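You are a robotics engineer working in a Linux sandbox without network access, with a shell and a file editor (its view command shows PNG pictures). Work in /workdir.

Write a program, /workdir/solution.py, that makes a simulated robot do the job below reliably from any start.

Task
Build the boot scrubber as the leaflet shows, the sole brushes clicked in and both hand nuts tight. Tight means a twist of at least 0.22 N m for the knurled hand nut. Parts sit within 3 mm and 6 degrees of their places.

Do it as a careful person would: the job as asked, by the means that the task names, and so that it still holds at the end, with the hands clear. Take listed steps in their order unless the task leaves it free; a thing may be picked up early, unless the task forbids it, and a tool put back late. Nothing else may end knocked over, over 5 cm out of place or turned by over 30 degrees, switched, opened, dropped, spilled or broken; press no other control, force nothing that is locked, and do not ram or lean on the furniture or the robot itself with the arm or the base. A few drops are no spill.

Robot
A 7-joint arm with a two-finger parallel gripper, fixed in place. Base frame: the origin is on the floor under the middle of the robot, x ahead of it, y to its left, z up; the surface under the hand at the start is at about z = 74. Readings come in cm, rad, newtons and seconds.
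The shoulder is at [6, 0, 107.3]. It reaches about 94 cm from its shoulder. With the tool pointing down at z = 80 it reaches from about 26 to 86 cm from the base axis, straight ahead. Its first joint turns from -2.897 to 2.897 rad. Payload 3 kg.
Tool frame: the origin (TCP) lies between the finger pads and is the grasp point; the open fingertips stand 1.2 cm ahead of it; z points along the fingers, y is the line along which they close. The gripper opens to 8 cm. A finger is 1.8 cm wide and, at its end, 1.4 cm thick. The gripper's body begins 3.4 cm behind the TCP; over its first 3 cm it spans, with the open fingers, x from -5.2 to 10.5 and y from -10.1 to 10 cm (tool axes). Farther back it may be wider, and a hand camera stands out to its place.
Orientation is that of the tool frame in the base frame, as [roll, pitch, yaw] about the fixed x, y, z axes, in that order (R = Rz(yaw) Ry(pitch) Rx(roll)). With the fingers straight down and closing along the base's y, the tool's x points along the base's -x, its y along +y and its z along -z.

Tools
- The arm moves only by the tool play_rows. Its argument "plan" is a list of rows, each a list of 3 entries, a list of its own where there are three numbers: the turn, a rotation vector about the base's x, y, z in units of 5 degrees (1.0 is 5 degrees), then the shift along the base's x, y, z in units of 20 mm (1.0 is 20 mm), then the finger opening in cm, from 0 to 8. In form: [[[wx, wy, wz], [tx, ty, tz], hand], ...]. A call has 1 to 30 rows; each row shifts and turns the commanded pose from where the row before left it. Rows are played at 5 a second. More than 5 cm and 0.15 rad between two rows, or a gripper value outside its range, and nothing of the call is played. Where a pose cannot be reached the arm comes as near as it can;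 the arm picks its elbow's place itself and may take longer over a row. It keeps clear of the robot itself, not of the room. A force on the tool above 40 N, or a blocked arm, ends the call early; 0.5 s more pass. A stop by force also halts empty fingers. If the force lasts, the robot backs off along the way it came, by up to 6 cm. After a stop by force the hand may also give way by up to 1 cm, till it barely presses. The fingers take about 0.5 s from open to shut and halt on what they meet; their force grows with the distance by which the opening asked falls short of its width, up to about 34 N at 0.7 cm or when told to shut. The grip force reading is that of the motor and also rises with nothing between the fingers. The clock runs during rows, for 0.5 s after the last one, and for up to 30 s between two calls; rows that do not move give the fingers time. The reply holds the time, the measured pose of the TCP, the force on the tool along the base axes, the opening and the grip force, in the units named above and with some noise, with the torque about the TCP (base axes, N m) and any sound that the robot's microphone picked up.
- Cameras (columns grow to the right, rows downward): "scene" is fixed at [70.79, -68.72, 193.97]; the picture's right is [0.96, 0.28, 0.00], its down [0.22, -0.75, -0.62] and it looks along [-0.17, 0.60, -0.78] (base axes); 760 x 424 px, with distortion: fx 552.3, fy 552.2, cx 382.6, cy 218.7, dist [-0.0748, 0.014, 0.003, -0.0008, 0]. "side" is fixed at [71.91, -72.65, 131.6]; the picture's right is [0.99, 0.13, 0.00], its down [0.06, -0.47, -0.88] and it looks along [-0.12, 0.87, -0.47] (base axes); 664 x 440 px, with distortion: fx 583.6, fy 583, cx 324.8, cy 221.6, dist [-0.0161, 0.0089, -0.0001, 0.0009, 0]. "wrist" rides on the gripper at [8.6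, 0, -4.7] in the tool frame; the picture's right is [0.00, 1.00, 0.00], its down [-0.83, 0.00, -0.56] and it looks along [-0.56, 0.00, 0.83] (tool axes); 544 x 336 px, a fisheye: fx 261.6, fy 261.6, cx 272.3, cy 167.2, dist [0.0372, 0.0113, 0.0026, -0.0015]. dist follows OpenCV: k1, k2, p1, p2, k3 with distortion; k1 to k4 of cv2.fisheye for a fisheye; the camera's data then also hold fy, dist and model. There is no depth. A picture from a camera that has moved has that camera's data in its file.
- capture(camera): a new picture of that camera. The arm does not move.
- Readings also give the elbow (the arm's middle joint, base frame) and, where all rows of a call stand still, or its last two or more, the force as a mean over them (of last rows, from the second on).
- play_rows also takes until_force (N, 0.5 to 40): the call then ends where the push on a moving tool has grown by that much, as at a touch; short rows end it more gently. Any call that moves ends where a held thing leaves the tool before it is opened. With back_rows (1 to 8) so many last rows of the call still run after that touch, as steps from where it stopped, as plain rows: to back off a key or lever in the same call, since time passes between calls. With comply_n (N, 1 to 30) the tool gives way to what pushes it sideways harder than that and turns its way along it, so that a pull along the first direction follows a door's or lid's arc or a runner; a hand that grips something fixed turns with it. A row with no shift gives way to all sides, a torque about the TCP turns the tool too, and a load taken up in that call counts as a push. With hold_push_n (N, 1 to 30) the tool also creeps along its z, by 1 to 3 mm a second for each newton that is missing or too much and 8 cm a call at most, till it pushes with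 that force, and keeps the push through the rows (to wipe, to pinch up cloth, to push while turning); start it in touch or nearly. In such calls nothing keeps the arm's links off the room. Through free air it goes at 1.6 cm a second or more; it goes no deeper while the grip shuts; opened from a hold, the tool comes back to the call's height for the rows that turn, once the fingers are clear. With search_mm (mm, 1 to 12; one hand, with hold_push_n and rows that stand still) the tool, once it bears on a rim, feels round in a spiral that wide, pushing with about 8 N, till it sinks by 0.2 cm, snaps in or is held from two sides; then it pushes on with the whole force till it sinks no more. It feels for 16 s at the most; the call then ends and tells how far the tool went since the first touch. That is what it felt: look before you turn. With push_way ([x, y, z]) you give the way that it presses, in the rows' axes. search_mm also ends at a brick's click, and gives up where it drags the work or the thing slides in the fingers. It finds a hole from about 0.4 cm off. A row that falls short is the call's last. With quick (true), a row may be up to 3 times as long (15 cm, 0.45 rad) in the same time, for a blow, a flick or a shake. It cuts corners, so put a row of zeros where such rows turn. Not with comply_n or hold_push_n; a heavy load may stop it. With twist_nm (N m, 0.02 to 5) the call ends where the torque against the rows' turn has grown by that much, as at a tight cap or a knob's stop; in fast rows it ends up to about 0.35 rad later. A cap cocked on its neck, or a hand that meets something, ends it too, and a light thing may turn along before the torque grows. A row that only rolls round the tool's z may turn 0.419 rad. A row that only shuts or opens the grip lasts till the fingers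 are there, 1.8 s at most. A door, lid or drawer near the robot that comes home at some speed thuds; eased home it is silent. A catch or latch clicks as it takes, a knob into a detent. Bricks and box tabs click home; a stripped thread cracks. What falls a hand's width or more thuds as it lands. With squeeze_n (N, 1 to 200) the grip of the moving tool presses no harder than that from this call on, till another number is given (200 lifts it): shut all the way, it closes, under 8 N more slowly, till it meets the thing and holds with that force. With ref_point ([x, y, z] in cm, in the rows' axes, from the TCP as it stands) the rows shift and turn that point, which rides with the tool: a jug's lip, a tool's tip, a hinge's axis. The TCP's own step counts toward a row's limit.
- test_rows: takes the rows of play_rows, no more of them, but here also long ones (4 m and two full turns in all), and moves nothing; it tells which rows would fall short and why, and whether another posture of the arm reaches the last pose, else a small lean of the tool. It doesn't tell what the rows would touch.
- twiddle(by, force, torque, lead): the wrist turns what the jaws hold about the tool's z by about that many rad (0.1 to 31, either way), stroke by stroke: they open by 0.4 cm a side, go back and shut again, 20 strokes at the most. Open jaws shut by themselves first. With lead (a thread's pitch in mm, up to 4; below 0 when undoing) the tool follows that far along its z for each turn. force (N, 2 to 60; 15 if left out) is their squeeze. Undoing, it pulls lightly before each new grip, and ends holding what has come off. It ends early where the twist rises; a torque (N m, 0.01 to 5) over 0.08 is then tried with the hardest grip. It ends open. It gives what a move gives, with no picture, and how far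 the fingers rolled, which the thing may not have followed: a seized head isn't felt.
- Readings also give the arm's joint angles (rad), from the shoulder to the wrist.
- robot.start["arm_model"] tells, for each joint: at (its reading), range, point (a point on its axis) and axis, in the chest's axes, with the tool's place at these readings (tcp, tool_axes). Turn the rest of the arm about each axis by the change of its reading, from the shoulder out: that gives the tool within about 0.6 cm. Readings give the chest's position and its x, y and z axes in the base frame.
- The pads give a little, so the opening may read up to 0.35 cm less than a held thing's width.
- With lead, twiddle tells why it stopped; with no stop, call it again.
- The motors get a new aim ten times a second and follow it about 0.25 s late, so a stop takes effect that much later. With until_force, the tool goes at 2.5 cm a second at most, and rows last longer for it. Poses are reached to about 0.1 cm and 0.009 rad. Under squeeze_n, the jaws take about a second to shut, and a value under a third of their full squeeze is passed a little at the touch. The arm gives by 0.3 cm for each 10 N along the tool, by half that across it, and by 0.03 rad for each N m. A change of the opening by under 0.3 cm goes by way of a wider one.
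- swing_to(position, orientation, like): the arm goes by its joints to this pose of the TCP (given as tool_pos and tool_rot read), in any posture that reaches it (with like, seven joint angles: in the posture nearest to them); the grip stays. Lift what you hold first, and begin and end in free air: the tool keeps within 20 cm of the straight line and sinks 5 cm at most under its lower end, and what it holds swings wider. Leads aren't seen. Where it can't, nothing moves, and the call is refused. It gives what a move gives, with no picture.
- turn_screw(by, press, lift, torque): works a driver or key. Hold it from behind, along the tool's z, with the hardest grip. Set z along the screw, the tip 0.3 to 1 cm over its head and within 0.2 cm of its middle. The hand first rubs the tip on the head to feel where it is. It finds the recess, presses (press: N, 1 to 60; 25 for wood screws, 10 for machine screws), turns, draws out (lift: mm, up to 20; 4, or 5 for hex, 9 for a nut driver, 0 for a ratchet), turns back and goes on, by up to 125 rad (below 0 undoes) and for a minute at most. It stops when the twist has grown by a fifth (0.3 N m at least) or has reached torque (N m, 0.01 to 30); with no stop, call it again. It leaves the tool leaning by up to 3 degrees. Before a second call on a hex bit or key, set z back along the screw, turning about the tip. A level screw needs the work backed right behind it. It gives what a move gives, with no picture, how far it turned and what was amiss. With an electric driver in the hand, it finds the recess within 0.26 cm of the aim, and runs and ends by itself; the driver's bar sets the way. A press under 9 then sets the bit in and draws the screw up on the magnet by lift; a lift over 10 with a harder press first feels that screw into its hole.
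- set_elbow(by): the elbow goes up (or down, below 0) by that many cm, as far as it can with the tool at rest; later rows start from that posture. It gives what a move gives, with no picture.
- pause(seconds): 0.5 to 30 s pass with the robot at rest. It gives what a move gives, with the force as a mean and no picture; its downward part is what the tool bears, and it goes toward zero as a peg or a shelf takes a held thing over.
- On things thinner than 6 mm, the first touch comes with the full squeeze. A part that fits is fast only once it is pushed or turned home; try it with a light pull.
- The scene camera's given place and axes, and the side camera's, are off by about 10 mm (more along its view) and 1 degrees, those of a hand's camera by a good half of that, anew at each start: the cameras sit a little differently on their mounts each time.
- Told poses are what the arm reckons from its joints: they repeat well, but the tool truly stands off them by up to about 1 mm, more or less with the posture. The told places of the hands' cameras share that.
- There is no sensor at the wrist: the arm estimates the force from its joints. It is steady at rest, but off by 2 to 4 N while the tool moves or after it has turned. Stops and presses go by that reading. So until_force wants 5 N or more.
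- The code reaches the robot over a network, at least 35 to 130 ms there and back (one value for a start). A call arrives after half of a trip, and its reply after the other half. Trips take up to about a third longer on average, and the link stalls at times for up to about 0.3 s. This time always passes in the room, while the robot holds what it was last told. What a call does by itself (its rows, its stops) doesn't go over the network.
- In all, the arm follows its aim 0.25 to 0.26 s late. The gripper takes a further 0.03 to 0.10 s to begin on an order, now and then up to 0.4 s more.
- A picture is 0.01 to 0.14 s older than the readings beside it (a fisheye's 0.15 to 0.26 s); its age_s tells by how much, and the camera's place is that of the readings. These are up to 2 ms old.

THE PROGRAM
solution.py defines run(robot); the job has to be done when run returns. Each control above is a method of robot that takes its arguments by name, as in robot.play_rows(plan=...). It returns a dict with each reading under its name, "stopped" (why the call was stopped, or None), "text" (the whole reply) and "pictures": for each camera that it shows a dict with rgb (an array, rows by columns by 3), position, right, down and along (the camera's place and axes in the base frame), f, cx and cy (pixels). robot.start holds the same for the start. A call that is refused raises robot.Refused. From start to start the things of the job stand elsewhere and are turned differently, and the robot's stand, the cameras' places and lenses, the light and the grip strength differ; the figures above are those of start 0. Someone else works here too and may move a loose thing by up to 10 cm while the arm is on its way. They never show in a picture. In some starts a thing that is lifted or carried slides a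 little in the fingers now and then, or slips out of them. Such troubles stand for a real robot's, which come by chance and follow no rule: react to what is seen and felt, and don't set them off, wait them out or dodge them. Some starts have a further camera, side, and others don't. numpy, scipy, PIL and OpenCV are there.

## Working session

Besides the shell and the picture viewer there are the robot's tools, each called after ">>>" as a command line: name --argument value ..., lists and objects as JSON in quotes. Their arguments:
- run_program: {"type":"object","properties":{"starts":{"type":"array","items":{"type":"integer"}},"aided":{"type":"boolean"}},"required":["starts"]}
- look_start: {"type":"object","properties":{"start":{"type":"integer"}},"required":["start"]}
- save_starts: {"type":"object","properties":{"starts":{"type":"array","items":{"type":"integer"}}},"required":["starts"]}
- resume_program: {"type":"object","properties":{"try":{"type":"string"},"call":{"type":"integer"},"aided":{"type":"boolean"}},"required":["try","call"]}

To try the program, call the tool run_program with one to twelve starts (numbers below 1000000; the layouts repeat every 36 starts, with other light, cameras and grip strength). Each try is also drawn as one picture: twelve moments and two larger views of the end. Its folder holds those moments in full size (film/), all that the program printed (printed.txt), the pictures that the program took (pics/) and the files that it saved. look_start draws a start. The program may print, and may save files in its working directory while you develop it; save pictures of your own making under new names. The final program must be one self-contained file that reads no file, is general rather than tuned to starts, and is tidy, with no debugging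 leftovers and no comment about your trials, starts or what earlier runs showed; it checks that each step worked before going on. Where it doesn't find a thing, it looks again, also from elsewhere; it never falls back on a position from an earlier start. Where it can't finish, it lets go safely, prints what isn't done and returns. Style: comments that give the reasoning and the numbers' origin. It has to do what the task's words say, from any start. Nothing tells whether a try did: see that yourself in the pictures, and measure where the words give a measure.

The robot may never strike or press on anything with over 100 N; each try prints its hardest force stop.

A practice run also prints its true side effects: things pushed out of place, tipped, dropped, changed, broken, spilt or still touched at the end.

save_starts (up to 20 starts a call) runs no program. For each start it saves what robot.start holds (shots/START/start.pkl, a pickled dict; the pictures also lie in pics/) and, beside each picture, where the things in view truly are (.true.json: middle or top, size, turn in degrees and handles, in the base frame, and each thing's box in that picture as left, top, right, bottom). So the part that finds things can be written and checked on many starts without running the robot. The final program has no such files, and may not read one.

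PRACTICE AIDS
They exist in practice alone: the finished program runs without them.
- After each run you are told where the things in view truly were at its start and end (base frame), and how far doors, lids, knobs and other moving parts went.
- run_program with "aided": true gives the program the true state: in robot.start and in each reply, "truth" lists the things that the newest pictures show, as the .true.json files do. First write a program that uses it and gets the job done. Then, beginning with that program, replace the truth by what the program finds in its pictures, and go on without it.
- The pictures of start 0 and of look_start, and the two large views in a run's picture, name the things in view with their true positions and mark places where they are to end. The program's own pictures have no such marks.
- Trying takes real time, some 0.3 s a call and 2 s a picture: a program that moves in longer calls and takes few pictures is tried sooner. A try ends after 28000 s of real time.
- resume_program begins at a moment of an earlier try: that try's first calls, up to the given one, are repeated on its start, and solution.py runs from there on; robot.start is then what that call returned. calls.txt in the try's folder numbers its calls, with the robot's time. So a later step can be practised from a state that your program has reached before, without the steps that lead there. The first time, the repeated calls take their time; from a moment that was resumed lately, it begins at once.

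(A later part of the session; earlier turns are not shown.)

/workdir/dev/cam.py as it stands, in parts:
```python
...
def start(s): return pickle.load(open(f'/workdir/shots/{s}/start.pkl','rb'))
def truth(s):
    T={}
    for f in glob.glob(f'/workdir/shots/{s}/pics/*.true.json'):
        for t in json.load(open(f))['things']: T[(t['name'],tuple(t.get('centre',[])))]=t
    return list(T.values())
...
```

```bash
cd /workdir; cat src/20_shapes.py src/30_fit.py; cat dev/cam.py dev/t1.py dev/base0.py dev/mont.py
```

```text
# ---------------------------------------------------------------------------------------------
# Models of the things. Each has its origin in the middle of its underside and z up. edges(eye)
# lists what a camera at that point sees of it, as (feature, points, outward normals).
# ---------------------------------------------------------------------------------------------

def across_sight(points, tangents, outward, eye):
    """Normals of an edge that are square to the line of sight and point outward."""
    normals = unit(np.cross(tangents, points - eye))
    return normals * np.sign((normals * outward).sum(-1, keepdims=True))


def box_outline(low, high, rounding, eye, step):
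    """The silhouette of a box with rounded edges: where a face that is seen meets a hidden one."""
    bounds = np.array([low, high], float) + [[rounding], [-rounding]]
    seen = [eye < bounds[0] - rounding, eye > bounds[1] + rounding]
    points, normals = [np.zeros((0, 3))], [np.zeros((0, 3))]
    for along, i, j in itertools.product(range(3), (0, 1), (0, 1)):
        a, b = (along + 1) % 3, (along + 2) % 3
        if seen[i][a] != seen[j][b]:
            ticks = span(*bounds[:, along], step)
            line, outward = np.zeros((len(ticks) - 1, 3)), np.zeros(3)
            line[:, along] = (ticks[1:] + ticks[:-1]) / 2
            line[:, [a, b]] = bounds[i, a], bounds[j, b]
            outward[[a, b]] = i - 0.5, j - 0.5
            normals.append(across_sight(line, np.eye(3)[along], outward, eye))
            points.append(line + rounding * normals[-1])
    return np.concatenate(points), np.concatenate(normals)


class Slab:
    """A flat box of one colour."""
    roughness = 1.0  # pixels by which an edge may be off the model and still count as found

    def __init__(self, feature, size, rounding, step):
        self.feature, self.size, self.rounding, self.step = feature, np.array(size), rounding, step

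    def edges(self, eye):
        low, high = self.size * [-0.5, -0.5, 0], self.size * [0.5, 0.5, 1]
        return [(self.feature, *box_outline(low, high, self.rounding, eye, self.step))]

    def covers(self, pose, points, margin=0.0):
        return (abs(pose.inv(points)[..., :2]) < self.size[:2] / 2 + margin).all(-1)


PLATE = Slab('green', (24, 27, PLATE_TOP), 0.2, 0.6)
BOARD = Slab('board', (76, 29, 0.6), 0.1, 1.5)


# ---------------------------------------------------------------------------------------------
# Fitting models to pictures
# ---------------------------------------------------------------------------------------------

def contrast(views, shape, pose, shifts, width):
    """For each shift of the pose, how clearly the features drop across its edges (up to 1).

    The two samples lie `width` inside and outside of an edge, so errors of that size don't hurt.
    """
    total, count = np.zeros(len(shifts)), np.zeros(len(shifts))
    for view in views:
        for feature, points, normals in shape.edges(pose.inv(view.pose.p)):
            inner = view.project(pose(points - width * normals) + shifts[:, None])
            outer = view.project(pose(points + width * normals) + shifts[:, None])
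            seen = view.sample('clear', outer)
            drop = np.clip(view.sample(feature, inner) - view.sample(feature, outer), -1, 1)
            total += (drop * seen).sum(1)
            count += 0.7 * seen.sum(1) + 0.3 * len(points)  # hiding an edge mustn't pay
    return total / np.maximum(count, 1)


class Matches:
    """A model's edge points, each paired with the picture's edge within `reach` pixels of it."""

    def __init__(self, view, shape, pose, reach):
        self.view, self.seen, self.total = view, 0, 0
        found = [(np.zeros((0, 3)), np.zeros((0, 2)), np.zeros((0, 2)))]
        steps = np.arange(-np.ceil(reach) - 3, np.ceil(reach) + 3.1, 0.5)
        for feature, points, normals in shape.edges(pose.inv(view.pose.p)):
            pixels = view.project(pose(points))
            across = unit(view.project(pose(points + 0.02 * normals)) - pixels)
            lines = pixels[:, None] + across[:, None] * steps[:, None]
            # The feature says whether an edge is of the right kind. Its exact place is taken
            # from the plain colours, whose steepest slope stays put in a blurred picture.
            slope = gaussian_filter1d(view.sample('rgb', lines), 1.5, axis=1, order=1)
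            slope = np.linalg.norm(slope, axis=2)
            values = view.sample(feature, lines)
            drop = np.roll(values, 4, 1) - np.roll(values, -4, 1)
            before, after = np.roll(slope, 1, 1), np.roll(slope, -1, 1)
            merit = ((slope >= before) & (slope > after) & (abs(steps) <= reach)) * np.sqrt(slope)
            merit = merit * ramp(drop, 0.25, 0.8) * np.exp(-0.5 * (steps / reach) ** 2)
            best = np.arange(len(points)), merit.argmax(1)
            bend = np.minimum(before[best] - 2 * slope[best] + after[best], -1e-6)
            offset = steps[best[1]] + 0.25 * (before[best] - after[best]) / bend
            seen = view.sample('clear', pixels) > 0.5
            good = seen & (merit[best] > 0)
            found.append((points[good], (pixels + across * offset[:, None])[good], across[good]))
            self.seen += seen.sum()
            self.total += len(points)
        self.points, self.pixels, self.across = map(np.concatenate, zip(*found))

    def errors(self, pose):
        return ((self.view.project(pose(self.points)) - self.pixels) * self.across).sum(1)


def soften(errors, scale=0.7):
    """Pixel errors reshaped so that least squares all but ignores wrong pairs (Cauchy loss)."""
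    return np.sign(errors) * scale * np.sqrt(np.log1p((errors / scale) ** 2))


def refine(views, shape, pose, leeway, reaches=(5, 3, 2), expected=None):
    """Fits a pose to the edges. Returns it, with the share of its edge points that were found.

    leeway: by how much (3 shifts, 3 turns, own axes) it may be off the expected pose.
    """
    expected = expected or pose
    start = expected.inv @ pose
    six = np.concatenate([start.p, turn_vector(start.R)])
    for reach in reaches:
        matches = [Matches(view, shape, pose, reach) for view in views]

        def errors(six):
            trial = expected.nudged(six)
            return np.concatenate([soften(m.errors(trial)) for m in matches] + [six / leeway])

        six = least_squares(errors, six, x_scale=leeway, max_nfev=8).x
        pose = expected.nudged(six)
    found = sum((abs(m.errors(pose)) < shape.roughness).sum() for m in matches)
    return pose, found / max(sum(0.7 * m.seen + 0.3 * m.total for m in matches), 1)


def best_guesses(views, shape, poses, shifts, width, count=1):
    """Of the poses, each at its best shift, the few with the highest contrast."""
    ranked = []
    for pose in poses:
        scores = contrast(views, shape, pose, shifts, width)
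        ranked.append((scores.max(), pose.shifted(shifts[scores.argmax()])))
    return [pose for _, pose in sorted(ranked, key=lambda entry: -entry[0])[:count]]


def calibrate(views, camera, plate):
    """Finds the wrist camera's mount and the plate's pose together. Returns the plate's pose.

    The mount is told only to about 0.6 cm and 0.6 degrees. Its error turns with the hand while
    the plate stays, so views from several sides tell the two apart.
    """
    leeway = np.array([0.6] * 6 + [5, 5, 0.05, 0.1, 0.1, 10])
    numbers, flat = np.zeros(12), plate
    for reach in (14, 7, 3, 2):
        matches = [Matches(view, PLATE, plate, reach) for view in views]

        def errors(numbers):
            camera.mount = Pose().nudged(numbers[:6])
            trial = flat.nudged(numbers[6:])
            return np.concatenate([soften(m.errors(trial), reach / 4) for m in matches]
                                  + [numbers / leeway])

        numbers = least_squares(errors, numbers, max_nfev=15).x
        camera.mount, plate = Pose().nudged(numbers[:6]), flat.nudged(numbers[6:])
        for view in views:
            view.cache.pop('clear')
    return plate


import numpy as np, cv2, json, pickle, glob
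def K(p): return np.array([[p['f'],0,p['cx']],[0,p.get('fy',p['f']),p['cy']],[0,0,1.]])
def Rm(p): return np.array([p['right'],p['down'],p['along']],float)
def project(p,X):
    X=np.asarray(X,float); sh=X.shape[:-1]
    c=(X.reshape(-1,3)-np.array(p['position']))@Rm(p).T
    d=np.array(p['dist'],float)
    if p['model']=='fisheye':
        r=np.hypot(c[:,0],c[:,1]); t=np.arctan2(r,c[:,2]); t2=t*t
        td=t*(1+t2*(d[0]+t2*(d[1]+t2*(d[2]+t2*d[3]))))
        s=td/np.maximum(r,1e-9); x=c[:,0]*s; y=c[:,1]*s
    else:
        a=c[:,0]/c[:,2]; b=c[:,1]/c[:,2]; r2=a*a+b*b; k=1+r2*(d[0]+r2*(d[1]+r2*d[4]))
        x=a*k+2*d[2]*a*b+d[3]*(r2+2*a*a); y=b*k+d[2]*(r2+2*b*b)+2*d[3]*a*b
    return np.stack([x*p['f']+p['cx'],y*p['fy']+p['cy']],-1).reshape(sh+(2,))
def rays(p,uv):
    uv=np.asarray(uv,float).reshape(-1,1,2)
    if p['model']=='fisheye': n=cv2.fisheye.undistortPoints(uv,K(p),np.array(p['dist'],float))
    else: n=cv2.undistortPoints(uv,K(p),np.array(p['dist'],float))
    n=np.c_[n.reshape(-1,2),np.ones(len(n))]@Rm(p)
    return n/np.linalg.norm(n,axis=1)[:,None]
def onplane(p,uv,z):
    d=rays(p,uv); o=np.array(p['position']); return o+d*((z-o[2])/d[:,2])[:,None]
def tri(obs):
    A=np.zeros((3,3));b=np.zeros(3)
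    for p,uv in obs:
        d=rays(p,uv)[0];M=np.eye(3)-np.outer(d,d);A+=M;b+=M@np.array(p['position'])
    return np.linalg.solve(A,b)
def load(f):
    f=f.rsplit('.',1)[0]
    p=json.load(open(f+'.json')); p['rgb']=cv2.imread(f+'.png')[:,:,::-1].copy()
    for k in('position','right','down','along','dist'):p[k]=np.array(p[k],float)
    return p
def start(s): return pickle.load(open(f'/workdir/shots/{s}/start.pkl','rb'))
def truth(s):
    T={}
    for f in glob.glob(f'/workdir/shots/{s}/pics/*.true.json'):
        for t in json.load(open(f))['things']: T[(t['name'],tuple(t.get('centre',[])))]=t
    return list(T.values())
def show(name,rgb,s=1):
    if s!=1: rgb=cv2.resize(rgb,None,fx=s,fy=s,interpolation=cv2.INTER_CUBIC)
    cv2.imwrite('/workdir/view/'+name+'.png',rgb[:,:,::-1] if rgb.ndim==3 else rgb)
from main import *
import main, cam, time
from mont import mont
MOUNT=None
def wview(f,camera,opening=8):
    p=cam.load(f); v=View(p,camera)
    v.tool=v.told@Pose([8.65,.2,-4.58],np.column_stack([[0,1,0],unit(np.array([-.827,0,-.562])),unit(np.array([-.562,0,.827]))])).inv; v.opening=opening
    return v
for r in(.1,.15,.2,.25,.3):
    PLATE.rounding=r
    c=Camera(); vs=[wview(f'../runs/005_start15/pics/{n:03d}_wrist.png',c) for n in(22,24,27,29,32,34,36,39,41,43,46,49,54)]
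    t=time.time(); P=calibrate(vs,c,Pose([50.5,9,74.6],turn(-90*Z)))
    e=np.concatenate([Matches(v,PLATE,P,2).errors(P) for v in vs])
    print(r,P.p.round(3),turn_vector(P.R).round(2),c.mount.p.round(3),turn_vector(c.mount.R).round(2),len(e),e.mean().round(3),e.std().round(3),round(time.time()-t,1))
ims=[]
for n,o in((24,8),(60,4),(65,0)):
    v=wview(f'../runs/005_start15/pics/{n:03d}_wrist.png',c,o); im=v.rgb.astype(np.uint8)[:,:,::-1].copy()
    cs,_=cv2.findContours(cv2.dilate(v.layer('clear').astype(np.uint8),np.ones((7,7),np.uint8)),cv2.RETR_LIST,cv2.CHAIN_APPROX_NONE); cv2.drawContours(im,cs,-1,(0,0,255),1); ims.append(im[220:])
mont(ims,'a',1,2)
import numpy as np, cv2, time, pickle
from scipy.spatial.transform import Rotation as Rot
DOWN=np.diag([-1.,1,-1])
def Rz(a): return Rot.from_euler('z',a,degrees=True).as_matrix()
def Ry(a): return Rot.from_euler('y',a,degrees=True).as_matrix()
def Rx(a): return Rot.from_euler('x',a,degrees=True).as_matrix()
CAM=np.array([8.6,0,-4.7]); ALONG=np.array([-.56,0,.83]); ALONG/=np.linalg.norm(ALONG)
class Arm:
    def __init__(s,robot):
        s.r=robot; s.take(robot.start); s.hand=8.0
    def take(s,d,say=False):
        s.d=d; s.p=np.array(d['tool_pos'],float); s.R=Rot.from_euler('xyz',d['tool_rot']).as_matrix()
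        if say: print(' | '.join(l for l in d['text'].split('\n') if not l.startswith(('chest','elbow','truth','joint'))))
        elif d.get('stopped'): print('STOP',d['stopped'])
        return d
    def rows(s,p,R,step=4.0,ang=0.14,hand=None):
        if hand is not None: s.hand=hand
        w=Rot.from_matrix(R@s.R.T).as_rotvec(); t=np.array(p)-s.p
        n=int(max(1,np.ceil(np.linalg.norm(t)/step),np.ceil(np.linalg.norm(w)/ang)))
        return [[list(np.degrees(w)/5/n),list(t/2/n),s.hand]]*n
    def go(s,p,R=None,step=4.0,hand=None,say=False,still=0,**kw):
        R=s.R if R is None else R
        rows=s.rows(p,R,step,hand=hand)
        rows+=[[[0,0,0],[0,0,0],s.hand]]*still
        for i in range(0,len(rows),30):
            d=s.take(s.r.play_rows(plan=rows[i:i+30],**kw),say)
            if d['stopped']: break
        return d
    def still(s,n=3,hand=None,say=True,**kw):
        if hand is not None: s.hand=hand
        return s.take(s.r.play_rows(plan=[[[0,0,0],[0,0,0],s.hand]]*n,**kw),say)
    def look(s,target,dist,R,**kw):
        c=np.array(target)-R@ALONG*dist
        s.go(c-R@CAM,R,still=1,**kw)
        return s.r.capture(camera='wrist')
import sys,cv2,numpy as np
def mont(fs,out,cols=2,s=1.0,label=True):
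    ims=[]
    for f in fs:
        im=cv2.imread(f) if isinstance(f,str) else f
        if s!=1: im=cv2.resize(im,None,fx=s,fy=s,interpolation=cv2.INTER_CUBIC if s>1 else cv2.INTER_AREA)
        if isinstance(f,str) and label: cv2.putText(im,f.split('/')[-1][:9],(3,14),0,.5,(0,255,255),1)
        ims.append(im)
    h=max(i.shape[0] for i in ims);w=max(i.shape[1] for i in ims)
    rows=(len(ims)+cols-1)//cols
    M=np.zeros((rows*h,cols*w,3),np.uint8)
    for k,i in enumerate(ims): M[k//cols*h:k//cols*h+i.shape[0],k%cols*w:k%cols*w+i.shape[1]]=i
    cv2.imwrite('/workdir/view/'+out+'.png',M)
if __name__=='__main__': mont(sys.argv[4:],sys.argv[1],int(sys.argv[2]),float(sys.argv[3]))
```

View /workdir/start0/pics/000_scene.png

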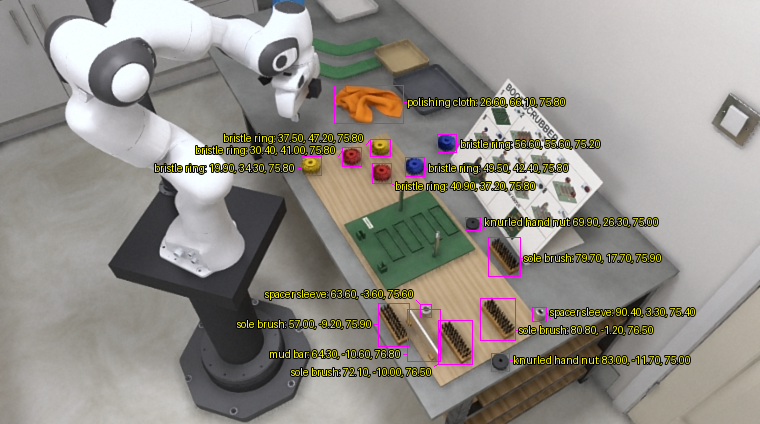

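```bash
cd /workdir/dev; ls ../runs/004_start15/pics | grep png | tr '\n' ' '; echo; ls ../runs/006_start15/pics | grep png| tr '\n' ' '; python3 mont.py a 3 1 $(ls ../runs/004_start15/pics/*wrist.png | sed -n '2,13p')
```

```text
000_scene.png 000_side.png 000_wrist.png 002_wrist.png 004_wrist.png 007_wrist.png 009_wrist.png 011_wrist.png 013_wrist.png 016_wrist.png 018_wrist.png 020_wrist.png 022_wrist.png 025_wrist.png 027_wrist.png 031_wrist.png 033_wrist.png 035_wrist.png 037_wrist.png 040_wrist.png 042_wrist.png 045_wrist.png 049_wrist.png 054_wrist.png 
000_scene.png 000_side.png 000_wrist.png 007_wrist.png 011_wrist.png 012_side.png 018_wrist.png 028_wrist.png 032_wrist.png 034_wrist.png 044_wrist.png 048_wrist.png 050_wrist.png 060_wrist.png 063_wrist.png 066_wrist.png 075_wrist.png 079_wrist.png 081_wrist.png 091_wrist.png 095_wrist.png 097_wrist.png 100_wrist.png 103_wrist.png 106_wrist.png 114_wrist.png 117_wrist.png 120_wrist.png 123_wrist.png 124_side.png 
```

View /workdir/view/a.png

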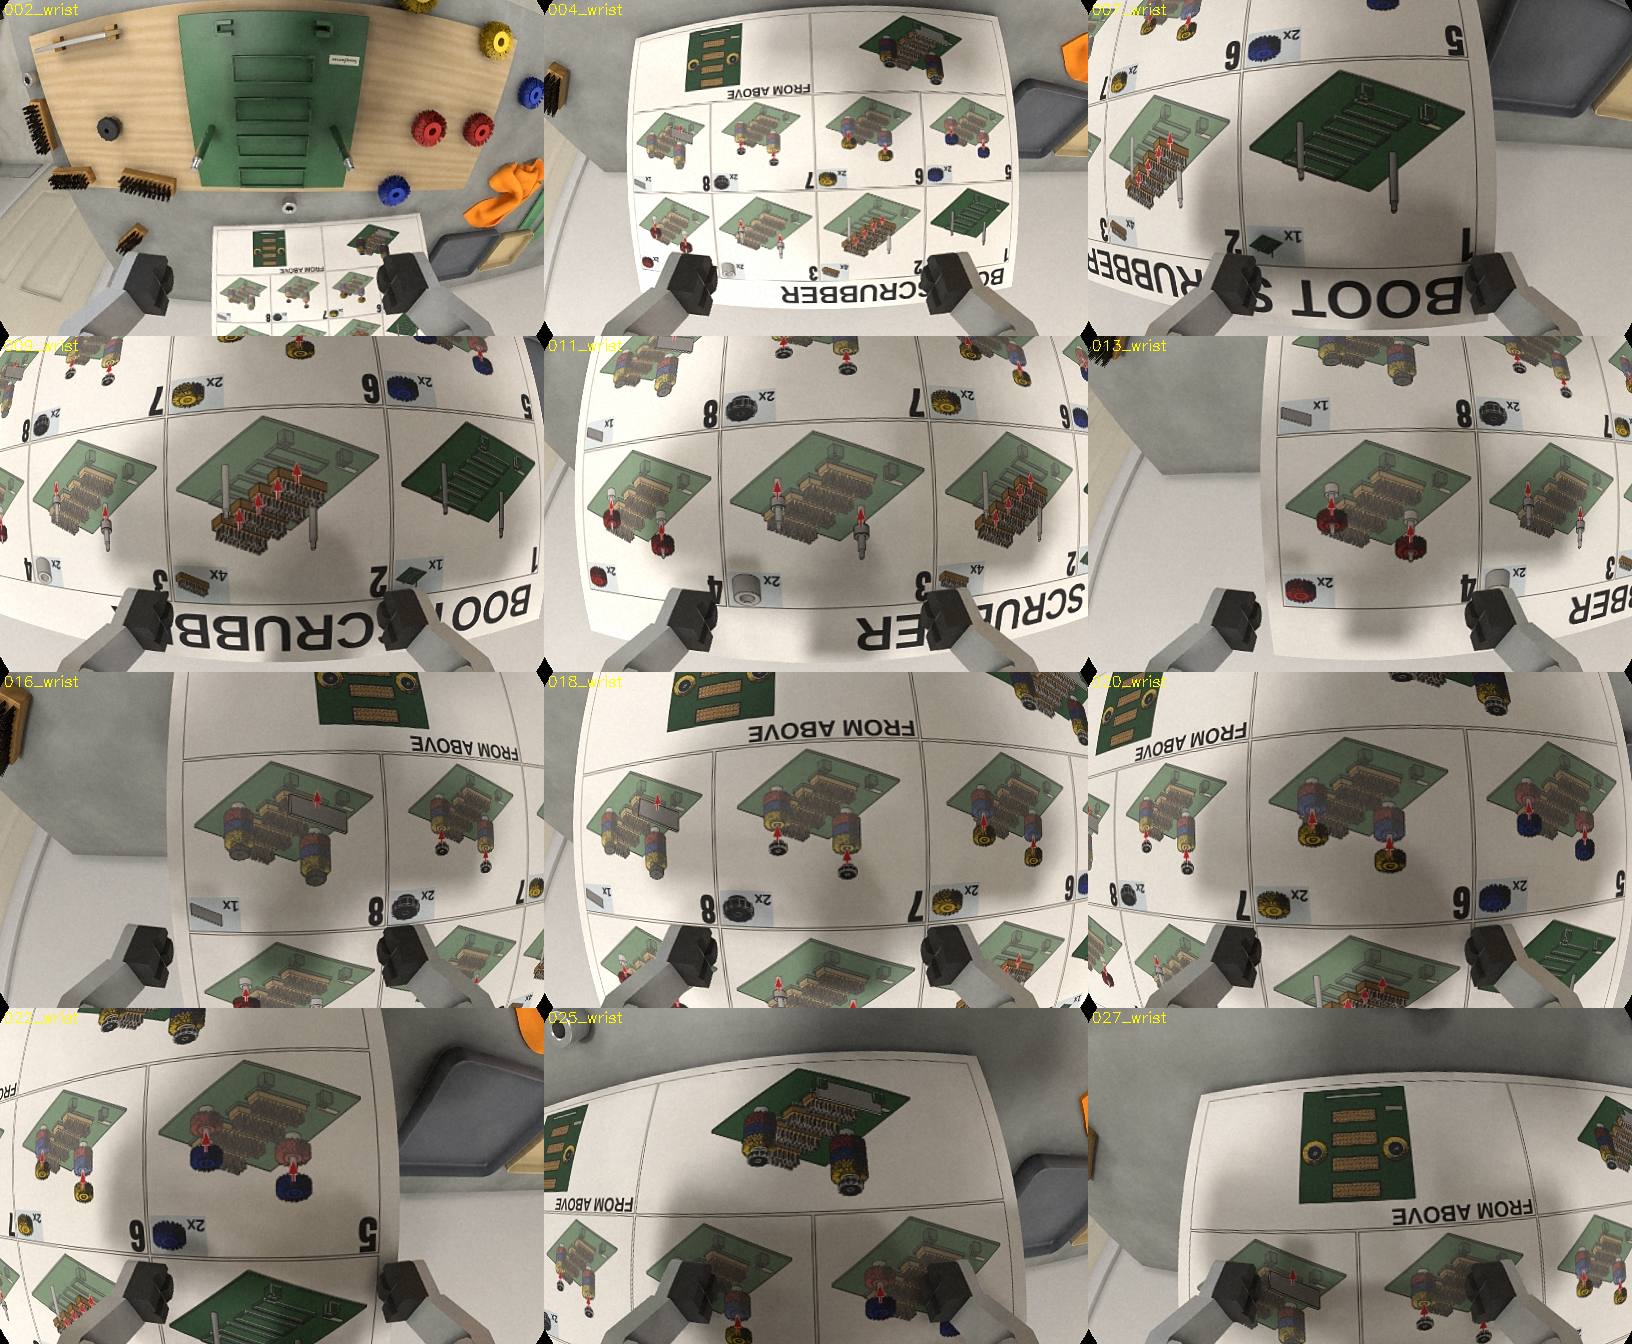

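```bash
cd /workdir/dev; python3 mont.py a 3 1 $(ls ../runs/004_start15/pics/*wrist.png | sed -n '14,22p') ../runs/006_start15/pics/{007,028,044,060,091,106}_wrist.png
```

```text
(no output)
```

View /workdir/view/a.png

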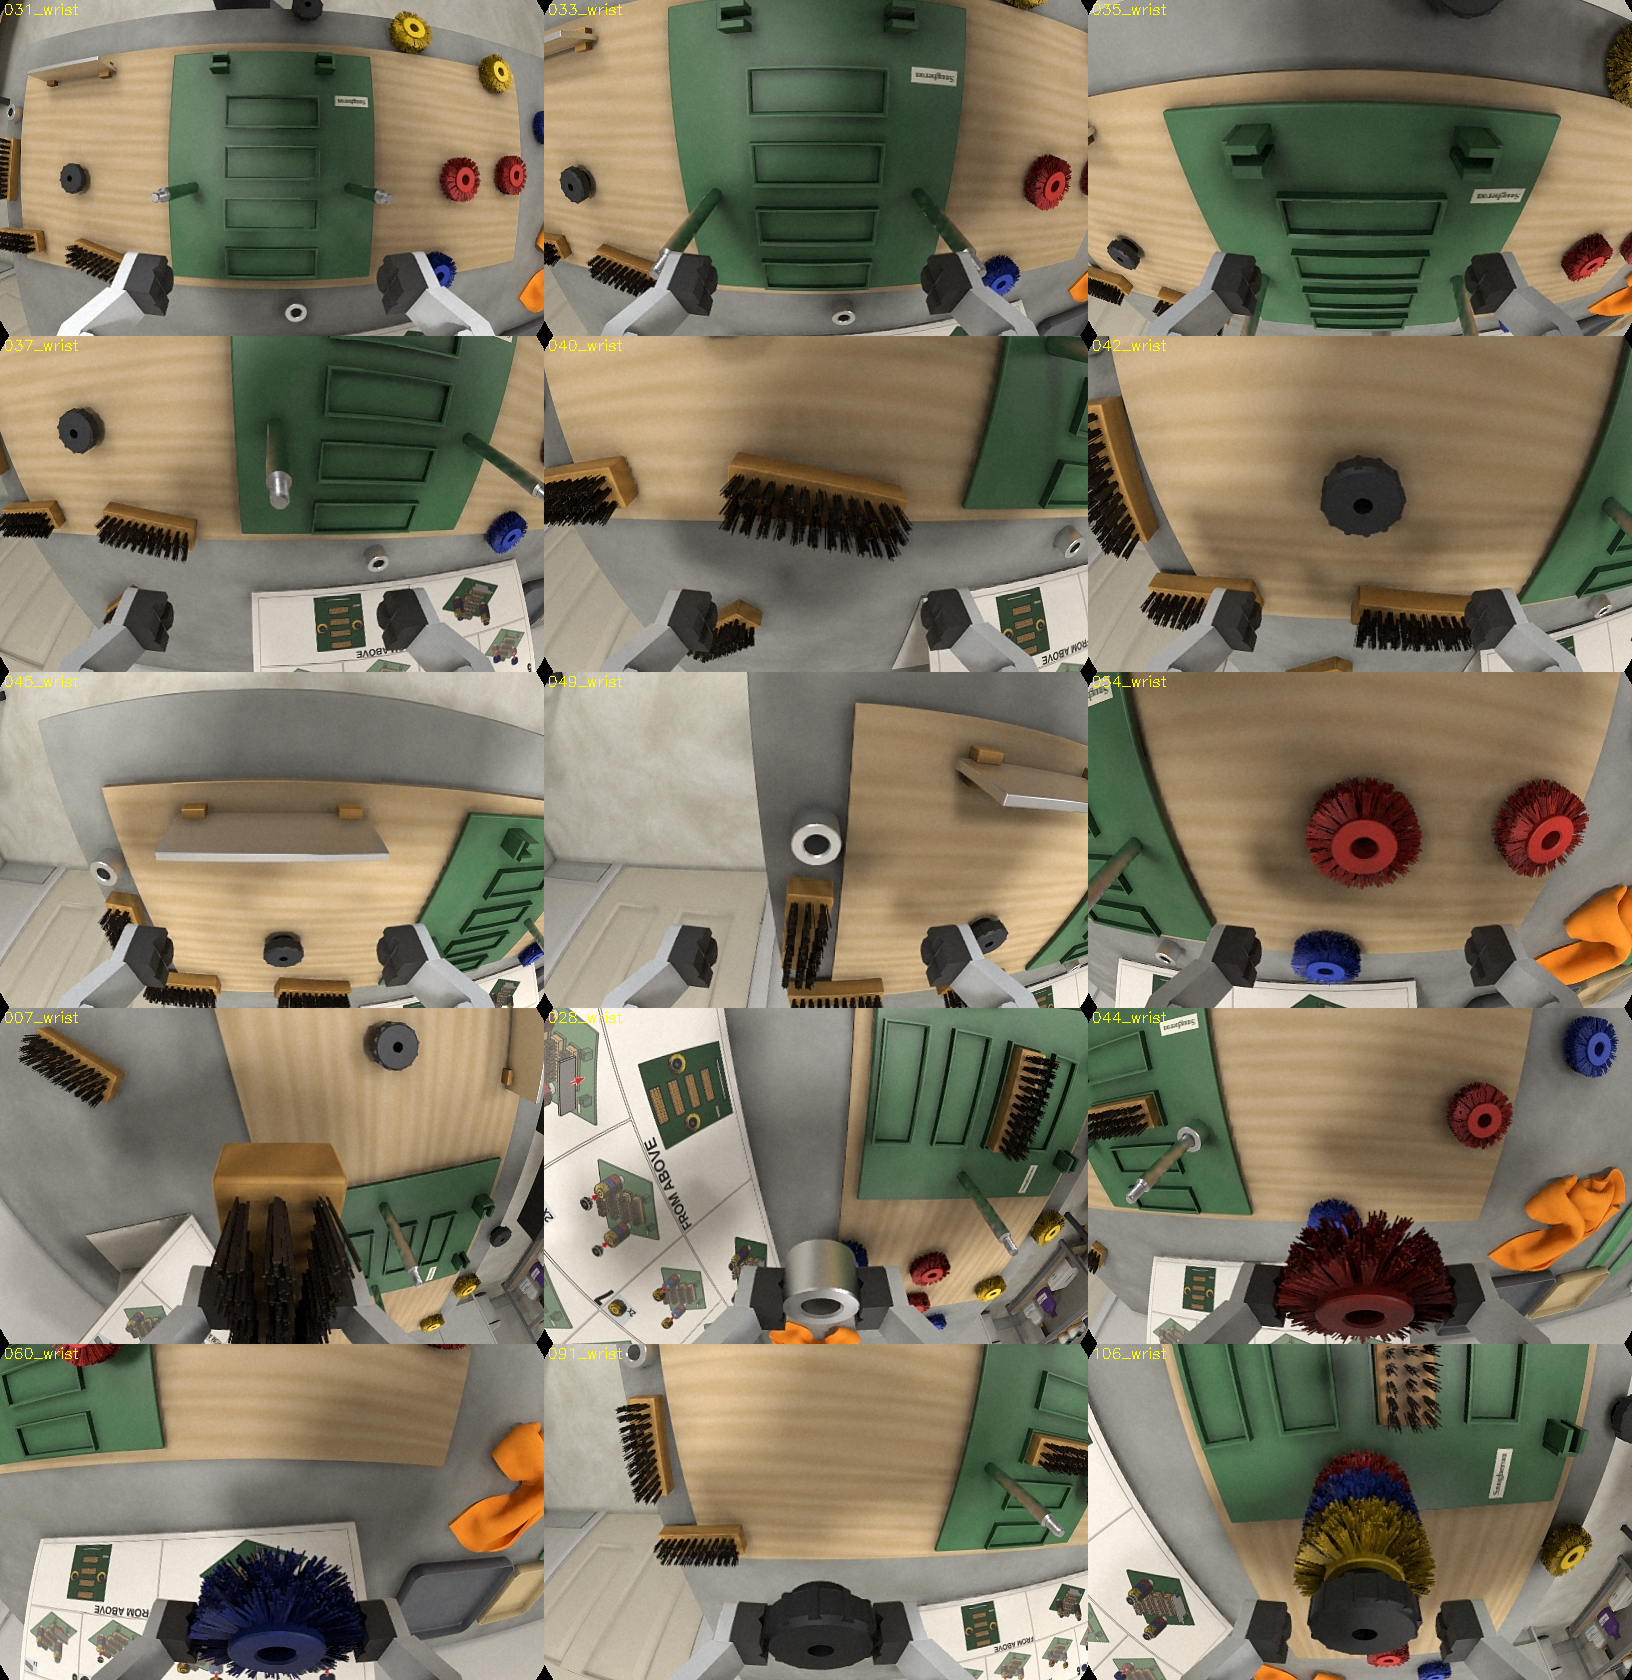

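```bash
cd /workdir/dev; cat leaf2.py | head -12; python3 -c "
import cam,numpy as np
for t in cam.truth(27): print(t)
print(cam.start(0)['arm_model'])
for s in range(0,40,4):
    d=cam.start(s); print(s,d['tool_pos'],d['tool_rot'],d['chest position'],list(d['pictures']))
for s in range(36):
    T=cam.truth(s); c=[t for t in T if 'cloth' in t['name']]
    if c: print(s,round(min(np.linalg.norm(np.array(t['centre'][:2])-c[0]['centre'][:2]) for t in T if 'ring' in t['name'])),end='; ')
"; grep -h -o "heard[^|]*" ../runs/00[6-9]*/printed.txt | sort | uniq -c; head -20 ../runs/006_start15/calls.txt | cut -c1-200
```

```text
from cam import *
from mont import mont
def plate(s):
    T=truth(s); bar=[t for t in T if 'mud' in t['name']][0]
    pl=[t for t in T if 'plate' in t['name']]
    a=np.radians(bar['yaw']);R=np.array([[np.cos(a),-np.sin(a),0],[np.sin(a),np.cos(a),0],[0,0,1]])
    c=np.r_[pl[0]['centre'][:2],0] if pl else np.r_[bar['centre'][:2],0]-R@[27,-12.5,0]
    return c,R
if __name__=='__main__':
  ims=[]
  for s in range(40):
    c,R=plate(s); d=start(s); best=None
{'name': 'spacer sleeve', 'centre': [64.4, 2.3, 75.0], 'size': [2.6, 2.5, 2.0], 'yaw': -95.0, 'tilt': 0, 'foot_top_z': [74.0, 76.0], 'box': [468, 199, 480, 213]}
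{'name': 'bristle ring', 'centre': [30.0, 54.9, 75.5], 'size': [5.8, 5.8, 2.4], 'yaw': -71.0, 'tilt': 7, 'foot_top_z': [73.9, 77.2], 'box': [240, 104, 264, 124]}
{'name': 'bristle ring', 'centre': [53.6, 32.3, 75.8], 'size': [5.8, 5.8, 2.4], 'yaw': 90.0, 'tilt': 0, 'foot_top_z': [74.6, 77.0], 'box': [359, 125, 383, 147]}
{'name': 'bristle ring', 'centre': [42.0, 57.9, 75.2], 'size': [5.8, 5.8, 2.4], 'yaw': 52.0, 'tilt': 0, 'foot_top_z': [74.0, 76.4], 'box': [280, 85, 300, 104]}
{'name': 'spacer sleeve', 'centre': [42.3, -9.1, 75.6], 'size': [2.6, 2.5, 2.0], 'yaw': 50.0, 'tilt': 0, 'foot_top_z': [74.6, 76.6], 'box': [409, 278, 423, 294]}
{'name': 'bristle ring', 'centre': [64.3, 37.1, 75.2], 'size': [5.8, 5.8, 2.4], 'yaw': -10.0, 'tilt': 0, 'foot_top_z': [74.0, 76.4], 'box': [388, 103, 410, 123]}
{'name': 'bristle ring', 'centre': [47.1, 46.6, 75.8], 'size': [5.8, 5.8, 2.4], 'yaw': 62.0, 'tilt': 0, 'foot_top_z': [74.6, 77.0], 'box': [313, 100, 336, 121]}
{'name': 'bristle ring', 'centre': [31.4, 42.0, 75.8], 'size': [5.8, 5.8, 2.4], 'yaw': -108.0, 'tilt': 0, 'foot_top_z': [74.6, 77.0], 'box': [262, 130, 287, 153]}
{'name': 'mud bar', 'centre': [33.0, -13.0, 76.8], 'size': [13.0, 0.6, 4.5], 'yaw': -90.0, 'tilt': 0, 'foot_top_z': [74.6, 79.1], 'box': [367, 286, 403, 353]}
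{'name': 'sole brush', 'centre': [59.6, -18.5, 76.5], 'size': [9.8, 3.0, 3.8], 'yaw': -86.0, 'tilt': 0, 'foot_top_z': [74.6, 78.4], 'box': [492, 260, 536, 310]}
{'name': 'sole brush', 'centre': [51.5, -20.8, 76.5], 'size': [9.8, 3.0, 3.8], 'yaw': -118.0, 'tilt': 0, 'foot_top_z': [74.6, 78.4], 'box': [476, 284, 500, 339]}
{'name': 'sole brush', 'centre': [40.0, -28.2, 75.9], 'size': [9.8, 3.0, 3.8], 'yaw': 4.0, 'tilt': 0, 'foot_top_z': [74.0, 77.8], 'box': [431, 351, 484, 398]}
{'name': 'sole brush', 'centre': [38.9, -18.0, 76.5], 'size': [9.8, 3.0, 3.8], 'yaw': -90.0, 'tilt': 0, 'foot_top_z': [74.6, 78.4], 'box': [405, 301, 445, 357]}
{'name': 'knurled hand nut', 'centre': [61.9, -8.5, 75.6], 'size': [3.8, 3.8, 2.1], 'yaw': -143.0, 'tilt': 48, 'foot_top_z': [73.1, 78.0], 'box': [486, 235, 504, 252]}
{'name': 'knurled hand nut', 'centre': [27.1, -8.7, 75.0], 'size': [3.8, 3.8, 2.1], 'yaw': -93.0, 'tilt': 0, 'foot_top_z': [74.0, 76.1], 'box': [336, 307, 357, 328]}
{'name': 'boot scrubber plate', 'centre': [45.5, 14.0, 80.3], 'size': [24.0, 27.0, 11.4], 'yaw': -90.0, 'tilt': 0, 'foot_top_z': [74.6, 86.0], 'box': [302, 137, 455, 265]}
{'at': [1.14738, -0.51452, 0.00506, 2.76251, 0.00349, 0.89308, 1.14982], 'range': [[-2.86234, 2.86234], [-1.72788, 1.72788], [-2.86234, 2.86234], [0.10472, 3.03687], [-2.86234, 2.86234], [-0.57596, 3.12414], [-3.64774, 2.07694]], 'point': [[6.0, 0.0, 0.0], [6.0, 0.0, 0.0], [-0.39, -14.18, 27.51], [2.52, -7.61, 31.57], [16.84, 24.43, 13.93], [16.84, 24.43, 13.93], [20.44, 32.47, 3.24]], 'axis': [[0.0, 0.0, 1.0], [-0.9117, 0.4108, 0.0], [-0.2022, -0.4486, 0.8706], [-0.9135, 0.4068, -0.0025], [0.3185, 0.7112, -0.6267], [-0.9126, 0.4089, 0.0003], [-0.0001, 0.0006, -1.0]], 'slides': [False, False, False, False, False, False, False], 'tcp': [20.44, 32.47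, -6.76], 'tool_axes': [[-1.0, 0.0003, 0.0001], [0.0003, 1.0, 0.0006], [-0.0001, 0.0006, -1.0]]}
0 [20.46, 32.48, 100.53] [3.141, 0.0, -3.142] [0.01, 0.01, 107.29] ['scene', 'wrist', 'side']
4 [45.82, -0.31, 107.7] [3.141, 0.0, -3.142] [0.01, 0.02, 107.3] ['scene', 'wrist', 'side']
8 [48.66, 22.46, 98.78] [-3.141, 0.001, 3.14] [-0.01, 0.01, 107.3] ['scene', 'wrist', 'side']
12 [46.79, 3.74, 98.75] [-3.14, 0.0, -3.136] [0.01, 0.02, 107.3] ['scene', 'wrist', 'side']
16 [51.16, -7.34, 103.37] [3.14, 0.0, 3.141] [0.0, 0.01, 107.29] ['scene', 'wrist', 'side']
20 [39.9, 27.64, 104.42] [3.141, 0.0, -3.142] [-0.01, 0.01, 107.3] ['scene', 'wrist', 'side']
24 [49.2, -8.91, 103.05] [-3.141, 0.0, 3.142] [-0.01, 0.01, 107.29] ['scene', 'wrist', 'side']
28 [23.68, 42.47, 98.79] [-3.14, 0.004, -3.135] [-0.01, 0.01, 107.3] ['scene', 'wrist', 'side']
32 [43.0, 7.17, 105.22] [3.141, 0.0, 3.142] [-0.0, 0.01, 107.3] ['scene', 'wrist', 'side']
36 [54.14, -0.91, 100.95] [3.141, -0.001, -3.142] [-0.03, -0.01, 107.31] ['scene', 'wrist', 'side']
0 22; 9 19; 22 15;       7 heard: pop
      2 heard: snap
      6 heard: snap 
1 2.7 s play_rows
2 4.0 s play_rows
3 5.4 s play_rows
4 7.0 s play_rows
5 8.8 s play_rows
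6 8.8 s capture
7 10.8 s play_rows
8 12.6 s play_rows
9 12.7 s capture
10 12.7 s capture
11 15.3 s play_rows
12 17.1 s play_rows
13 18.8 s play_rows
14 20.6 s play_rows
15 20.7 s capture
16 22.6 s play_rows
17 23.9 s play_rows
18 25.5 s play_rows
19 26.9 s play_rows
20 28.4 s play_rows
```

```bash
cd /workdir; grep -h -i "stopped\|STOP" runs/00[5-9]*/printed.txt runs/010*/printed.txt | cut -c1-520 | awk '!s[substr($0,1,60)]++' | head -14
```

```text
84 0 {'stopped': None, 'text': 'every row is in reach', 'every row is in reach': '', 'truth': [{'name': 'spacer sleeve', 'centre': [42.4, -31.7, 75.0], 'size': [2.6, 2.5, 2.0], 'yaw': -145.0, 'tilt': 0, 'foot_top_z': [74.0, 76.0]}, {'name': 'bristle ring', 'centre': [51.6, 43.9, 75.8], 'size': [5.8, 5.8, 2.4], 'yaw': -120.0, 'tilt': 0, 'foot_top_z': [74.6, 77.0]}, {'name': 'bristle ring', 'centre': [64.5, 30.5, 75.8], 'size': [5.8, 5.8, 2.4], 'yaw': 79.0, 'tilt': 0, 'foot_top_z': [74.6, 77.0]}, {'name': 'bristle ri
84 15 {'stopped': None, 'text': 'every row is in reach', 'every row is in reach': '', 'truth': [{'name': 'spacer sleeve', 'centre': [42.4, -31.7, 75.0], 'size': [2.6, 2.5, 2.0], 'yaw': -145.0, 'tilt': 0, 'foot_top_z': [74.0, 76.0]}, {'name': 'bristle ring', 'centre': [51.6, 43.9, 75.8], 'size': [5.8, 5.8, 2.4], 'yaw': -120.0, 'tilt': 0, 'foot_top_z': [74.6, 77.0]}, {'name': 'bristle ring', 'centre': [64.5, 30.5, 75.8], 'size': [5.8, 5.8, 2.4], 'yaw': 79.0, 'tilt': 0, 'foot_top_z': [74.6, 77.0]}, {'name': 'bristle r
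84 30 {'stopped': None, 'text': 'every row is in reach', 'every row is in reach': '', 'truth': [{'name': 'spacer sleeve', 'centre': [42.4, -31.7, 75.0], 'size': [2.6, 2.5, 2.0], 'yaw': -145.0, 'tilt': 0, 'foot_top_z': [74.0, 76.0]}, {'name': 'bristle ring', 'centre': [51.6, 43.9, 75.8], 'size': [5.8, 5.8, 2.4], 'yaw': -120.0, 'tilt': 0, 'foot_top_z': [74.6, 77.0]}, {'name': 'bristle ring', 'centre': [64.5, 30.5, 75.8], 'size': [5.8, 5.8, 2.4], 'yaw': 79.0, 'tilt': 0, 'foot_top_z': [74.6, 77.0]}, {'name': 'bristle r
84 45 {'stopped': None, 'text': 'every row is in reach', 'every row is in reach': '', 'truth': [{'name': 'spacer sleeve', 'centre': [42.4, -31.7, 75.0], 'size': [2.6, 2.5, 2.0], 'yaw': -145.0, 'tilt': 0, 'foot_top_z': [74.0, 76.0]}, {'name': 'bristle ring', 'centre': [51.6, 43.9, 75.8], 'size': [5.8, 5.8, 2.4], 'yaw': -120.0, 'tilt': 0, 'foot_top_z': [74.6, 77.0]}, {'name': 'bristle ring', 'centre': [64.5, 30.5, 75.8], 'size': [5.8, 5.8, 2.4], 'yaw': 79.0, 'tilt': 0, 'foot_top_z': [74.6, 77.0]}, {'name': 'bristle r
88 0 {'stopped': None, 'text': 'would fall short: row 1 (row 1: the arm is stretched; short by 2.2 cm and 0.0 rad; no clear posture reaches the last pose from here; it does with the tool turned by [0.0, -0.524, 0.0] rad about the base axes)', 'would fall short': 'row 1 (row 1: the arm is stretched; short by 2.2 cm and 0.0 rad; no clear posture reaches the last pose from here; it does with the tool turned by [0.0, -0.524, 0.0] rad about the base axes)', 'truth': [{'name': 'spacer sleeve', 'centre': [42.4, -31.7, 75.
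88 15 {'stopped': None, 'text': 'every row is in reach', 'every row is in reach': '', 'truth': [{'name': 'spacer sleeve', 'centre': [42.4, -31.7, 75.0], 'size': [2.6, 2.5, 2.0], 'yaw': -145.0, 'tilt': 0, 'foot_top_z': [74.0, 76.0]}, {'name': 'bristle ring', 'centre': [51.6, 43.9, 75.8], 'size': [5.8, 5.8, 2.4], 'yaw': -120.0, 'tilt': 0, 'foot_top_z': [74.6, 77.0]}, {'name': 'bristle ring', 'centre': [64.5, 30.5, 75.8], 'size': [5.8, 5.8, 2.4], 'yaw': 79.0, 'tilt': 0, 'foot_top_z': [74.6, 77.0]}, {'name': 'bristle r
88 30 {'stopped': None, 'text': 'every row is in reach', 'every row is in reach': '', 'truth': [{'name': 'spacer sleeve', 'centre': [42.4, -31.7, 75.0], 'size': [2.6, 2.5, 2.0], 'yaw': -145.0, 'tilt': 0, 'foot_top_z': [74.0, 76.0]}, {'name': 'bristle ring', 'centre': [51.6, 43.9, 75.8], 'size': [5.8, 5.8, 2.4], 'yaw': -120.0, 'tilt': 0, 'foot_top_z': [74.6, 77.0]}, {'name': 'bristle ring', 'centre': [64.5, 30.5, 75.8], 'size': [5.8, 5.8, 2.4], 'yaw': 79.0, 'tilt': 0, 'foot_top_z': [74.6, 77.0]}, {'name': 'bristle r
88 45 {'stopped': None, 'text': 'every row is in reach', 'every row is in reach': '', 'truth': [{'name': 'spacer sleeve', 'centre': [42.4, -31.7, 75.0], 'size': [2.6, 2.5, 2.0], 'yaw': -145.0, 'tilt': 0, 'foot_top_z': [74.0, 76.0]}, {'name': 'bristle ring', 'centre': [51.6, 43.9, 75.8], 'size': [5.8, 5.8, 2.4], 'yaw': -120.0, 'tilt': 0, 'foot_top_z': [74.6, 77.0]}, {'name': 'bristle ring', 'centre': [64.5, 30.5, 75.8], 'size': [5.8, 5.8, 2.4], 'yaw': 79.0, 'tilt': 0, 'foot_top_z': [74.6, 77.0]}, {'name': 'bristle r
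92 0 {'stopped': None, 'text': 'would fall short: row 1 (row 1: the arm is stretched; short by 6.3 cm and 0.0 rad; no clear posture reaches the last pose from here)', 'would fall short': 'row 1 (row 1: the arm is stretched; short by 6.3 cm and 0.0 rad; no clear posture reaches the last pose from here)', 'truth': [{'name': 'spacer sleeve', 'centre': [42.4, -31.7, 75.0], 'size': [2.6, 2.5, 2.0], 'yaw': -145.0, 'tilt': 0, 'foot_top_z': [74.0, 76.0]}, {'name': 'bristle ring', 'centre': [51.6, 43.9, 75.8], 'size': [5.8,
92 15 {'stopped': None, 'text': 'would fall short: row 1 (row 1: the arm is stretched; short by 1.7 cm and 0.0 rad; no clear posture reaches the last pose from here)', 'would fall short': 'row 1 (row 1: the arm is stretched; short by 1.7 cm and 0.0 rad; no clear posture reaches the last pose from here)', 'truth': [{'name': 'spacer sleeve', 'centre': [42.4, -31.7, 75.0], 'size': [2.6, 2.5, 2.0], 'yaw': -145.0, 'tilt': 0, 'foot_top_z': [74.0, 76.0]}, {'name': 'bristle ring', 'centre': [51.6, 43.9, 75.8], 'size': [5.8
92 30 {'stopped': None, 'text': 'every row is in reach', 'every row is in reach': '', 'truth': [{'name': 'spacer sleeve', 'centre': [42.4, -31.7, 75.0], 'size': [2.6, 2.5, 2.0], 'yaw': -145.0, 'tilt': 0, 'foot_top_z': [74.0, 76.0]}, {'name': 'bristle ring', 'centre': [51.6, 43.9, 75.8], 'size': [5.8, 5.8, 2.4], 'yaw': -120.0, 'tilt': 0, 'foot_top_z': [74.6, 77.0]}, {'name': 'bristle ring', 'centre': [64.5, 30.5, 75.8], 'size': [5.8, 5.8, 2.4], 'yaw': 79.0, 'tilt': 0, 'foot_top_z': [74.6, 77.0]}, {'name': 'bristle r
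92 45 {'stopped': None, 'text': 'every row is in reach', 'every row is in reach': '', 'truth': [{'name': 'spacer sleeve', 'centre': [42.4, -31.7, 75.0], 'size': [2.6, 2.5, 2.0], 'yaw': -145.0, 'tilt': 0, 'foot_top_z': [74.0, 76.0]}, {'name': 'bristle ring', 'centre': [51.6, 43.9, 75.8], 'size': [5.8, 5.8, 2.4], 'yaw': -120.0, 'tilt': 0, 'foot_top_z': [74.6, 77.0]}, {'name': 'bristle ring', 'centre': [64.5, 30.5, 75.8], 'size': [5.8, 5.8, 2.4], 'yaw': 79.0, 'tilt': 0, 'foot_top_z': [74.6, 77.0]}, {'name': 'bristle r
96 0 {'stopped': None, 'text': 'would fall short: row 1 (row 1: the arm is stretched; short by 10.4 cm and 0.0 rad; no clear posture reaches the last pose from here)', 'would fall short': 'row 1 (row 1: the arm is stretched; short by 10.4 cm and 0.0 rad; no clear posture reaches the last pose from here)', 'truth': [{'name': 'spacer sleeve', 'centre': [42.4, -31.7, 75.0], 'size': [2.6, 2.5, 2.0], 'yaw': -145.0, 'tilt': 0, 'foot_top_z': [74.0, 76.0]}, {'name': 'bristle ring', 'centre': [51.6, 43.9, 75.8], 'size': [5.
96 15 {'stopped': None, 'text': 'would fall short: row 1 (row 1: the arm is stretched; short by 6.0 cm and 0.017 rad; no clear posture reaches the last pose from here)', 'would fall short': 'row 1 (row 1: the arm is stretched; short by 6.0 cm and 0.017 rad; no clear posture reaches the last pose from here)', 'truth': [{'name': 'spacer sleeve', 'centre': [42.4, -31.7, 75.0], 'size': [2.6, 2.5, 2.0], 'yaw': -145.0, 'tilt': 0, 'foot_top_z': [74.0, 76.0]}, {'name': 'bristle ring', 'centre': [51.6, 43.9, 75.8], 'size': 
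```

```bash
cd /workdir; cat runs/00[6-9]*/printed.txt runs/010*/printed.txt | grep -v "'truth'" | grep -i "stop" | sed -E 's/(clock|tool_rot|wrist_torque|grasp_force|tool_pos|contact_force|opening): [^|]*\|//g' | cut -c1-330 | awk '{k=$0; gsub(/[0-9.]+/,"",k)} !s[substr(k,1,90)]++' | head -9
```

```text
       heard: snap | stopped in row 10: the force on the tool changed by as much as was asked; the commanded pose now lies on the row's line, as far along as the tool got
       stopped in row 12: the force on the tool changed by as much as was asked; the commanded pose now lies on the row's line, as far along as the tool got
    mean force: [-3.27, 2.28, 6.15] |    fingers rolled: 6.789 | strokes: 5 | stopped: the twist at the wrist rose to the torque asked for
       stops so far: 1, the hardest at 59 N | stopped in row 4: the force on the tool passed its limit at 59 N (the readings are from after the stop); the commanded pose is now the measured one
    mean force: [-0.28, -0.44, 1.2] |    stops so far: 1, the hardest at 59 N
    mean force: [0.07, -0.58, -0.23] |    stops so far: 1, the hardest at 59 N
       stops so far: 1, the hardest at 59 N
    mean force: [-1.81, 1.86, 9.78] |    the tool went since the first touch: [0.02, 0.02, -0.08] | heard: snap | stopped in row 3: it sank and bears again, or is held from two sides; the commanded pose is now the measured one
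       stopped in row 2: the torque grew by the amount asked; the commanded pose is now the measured one
```

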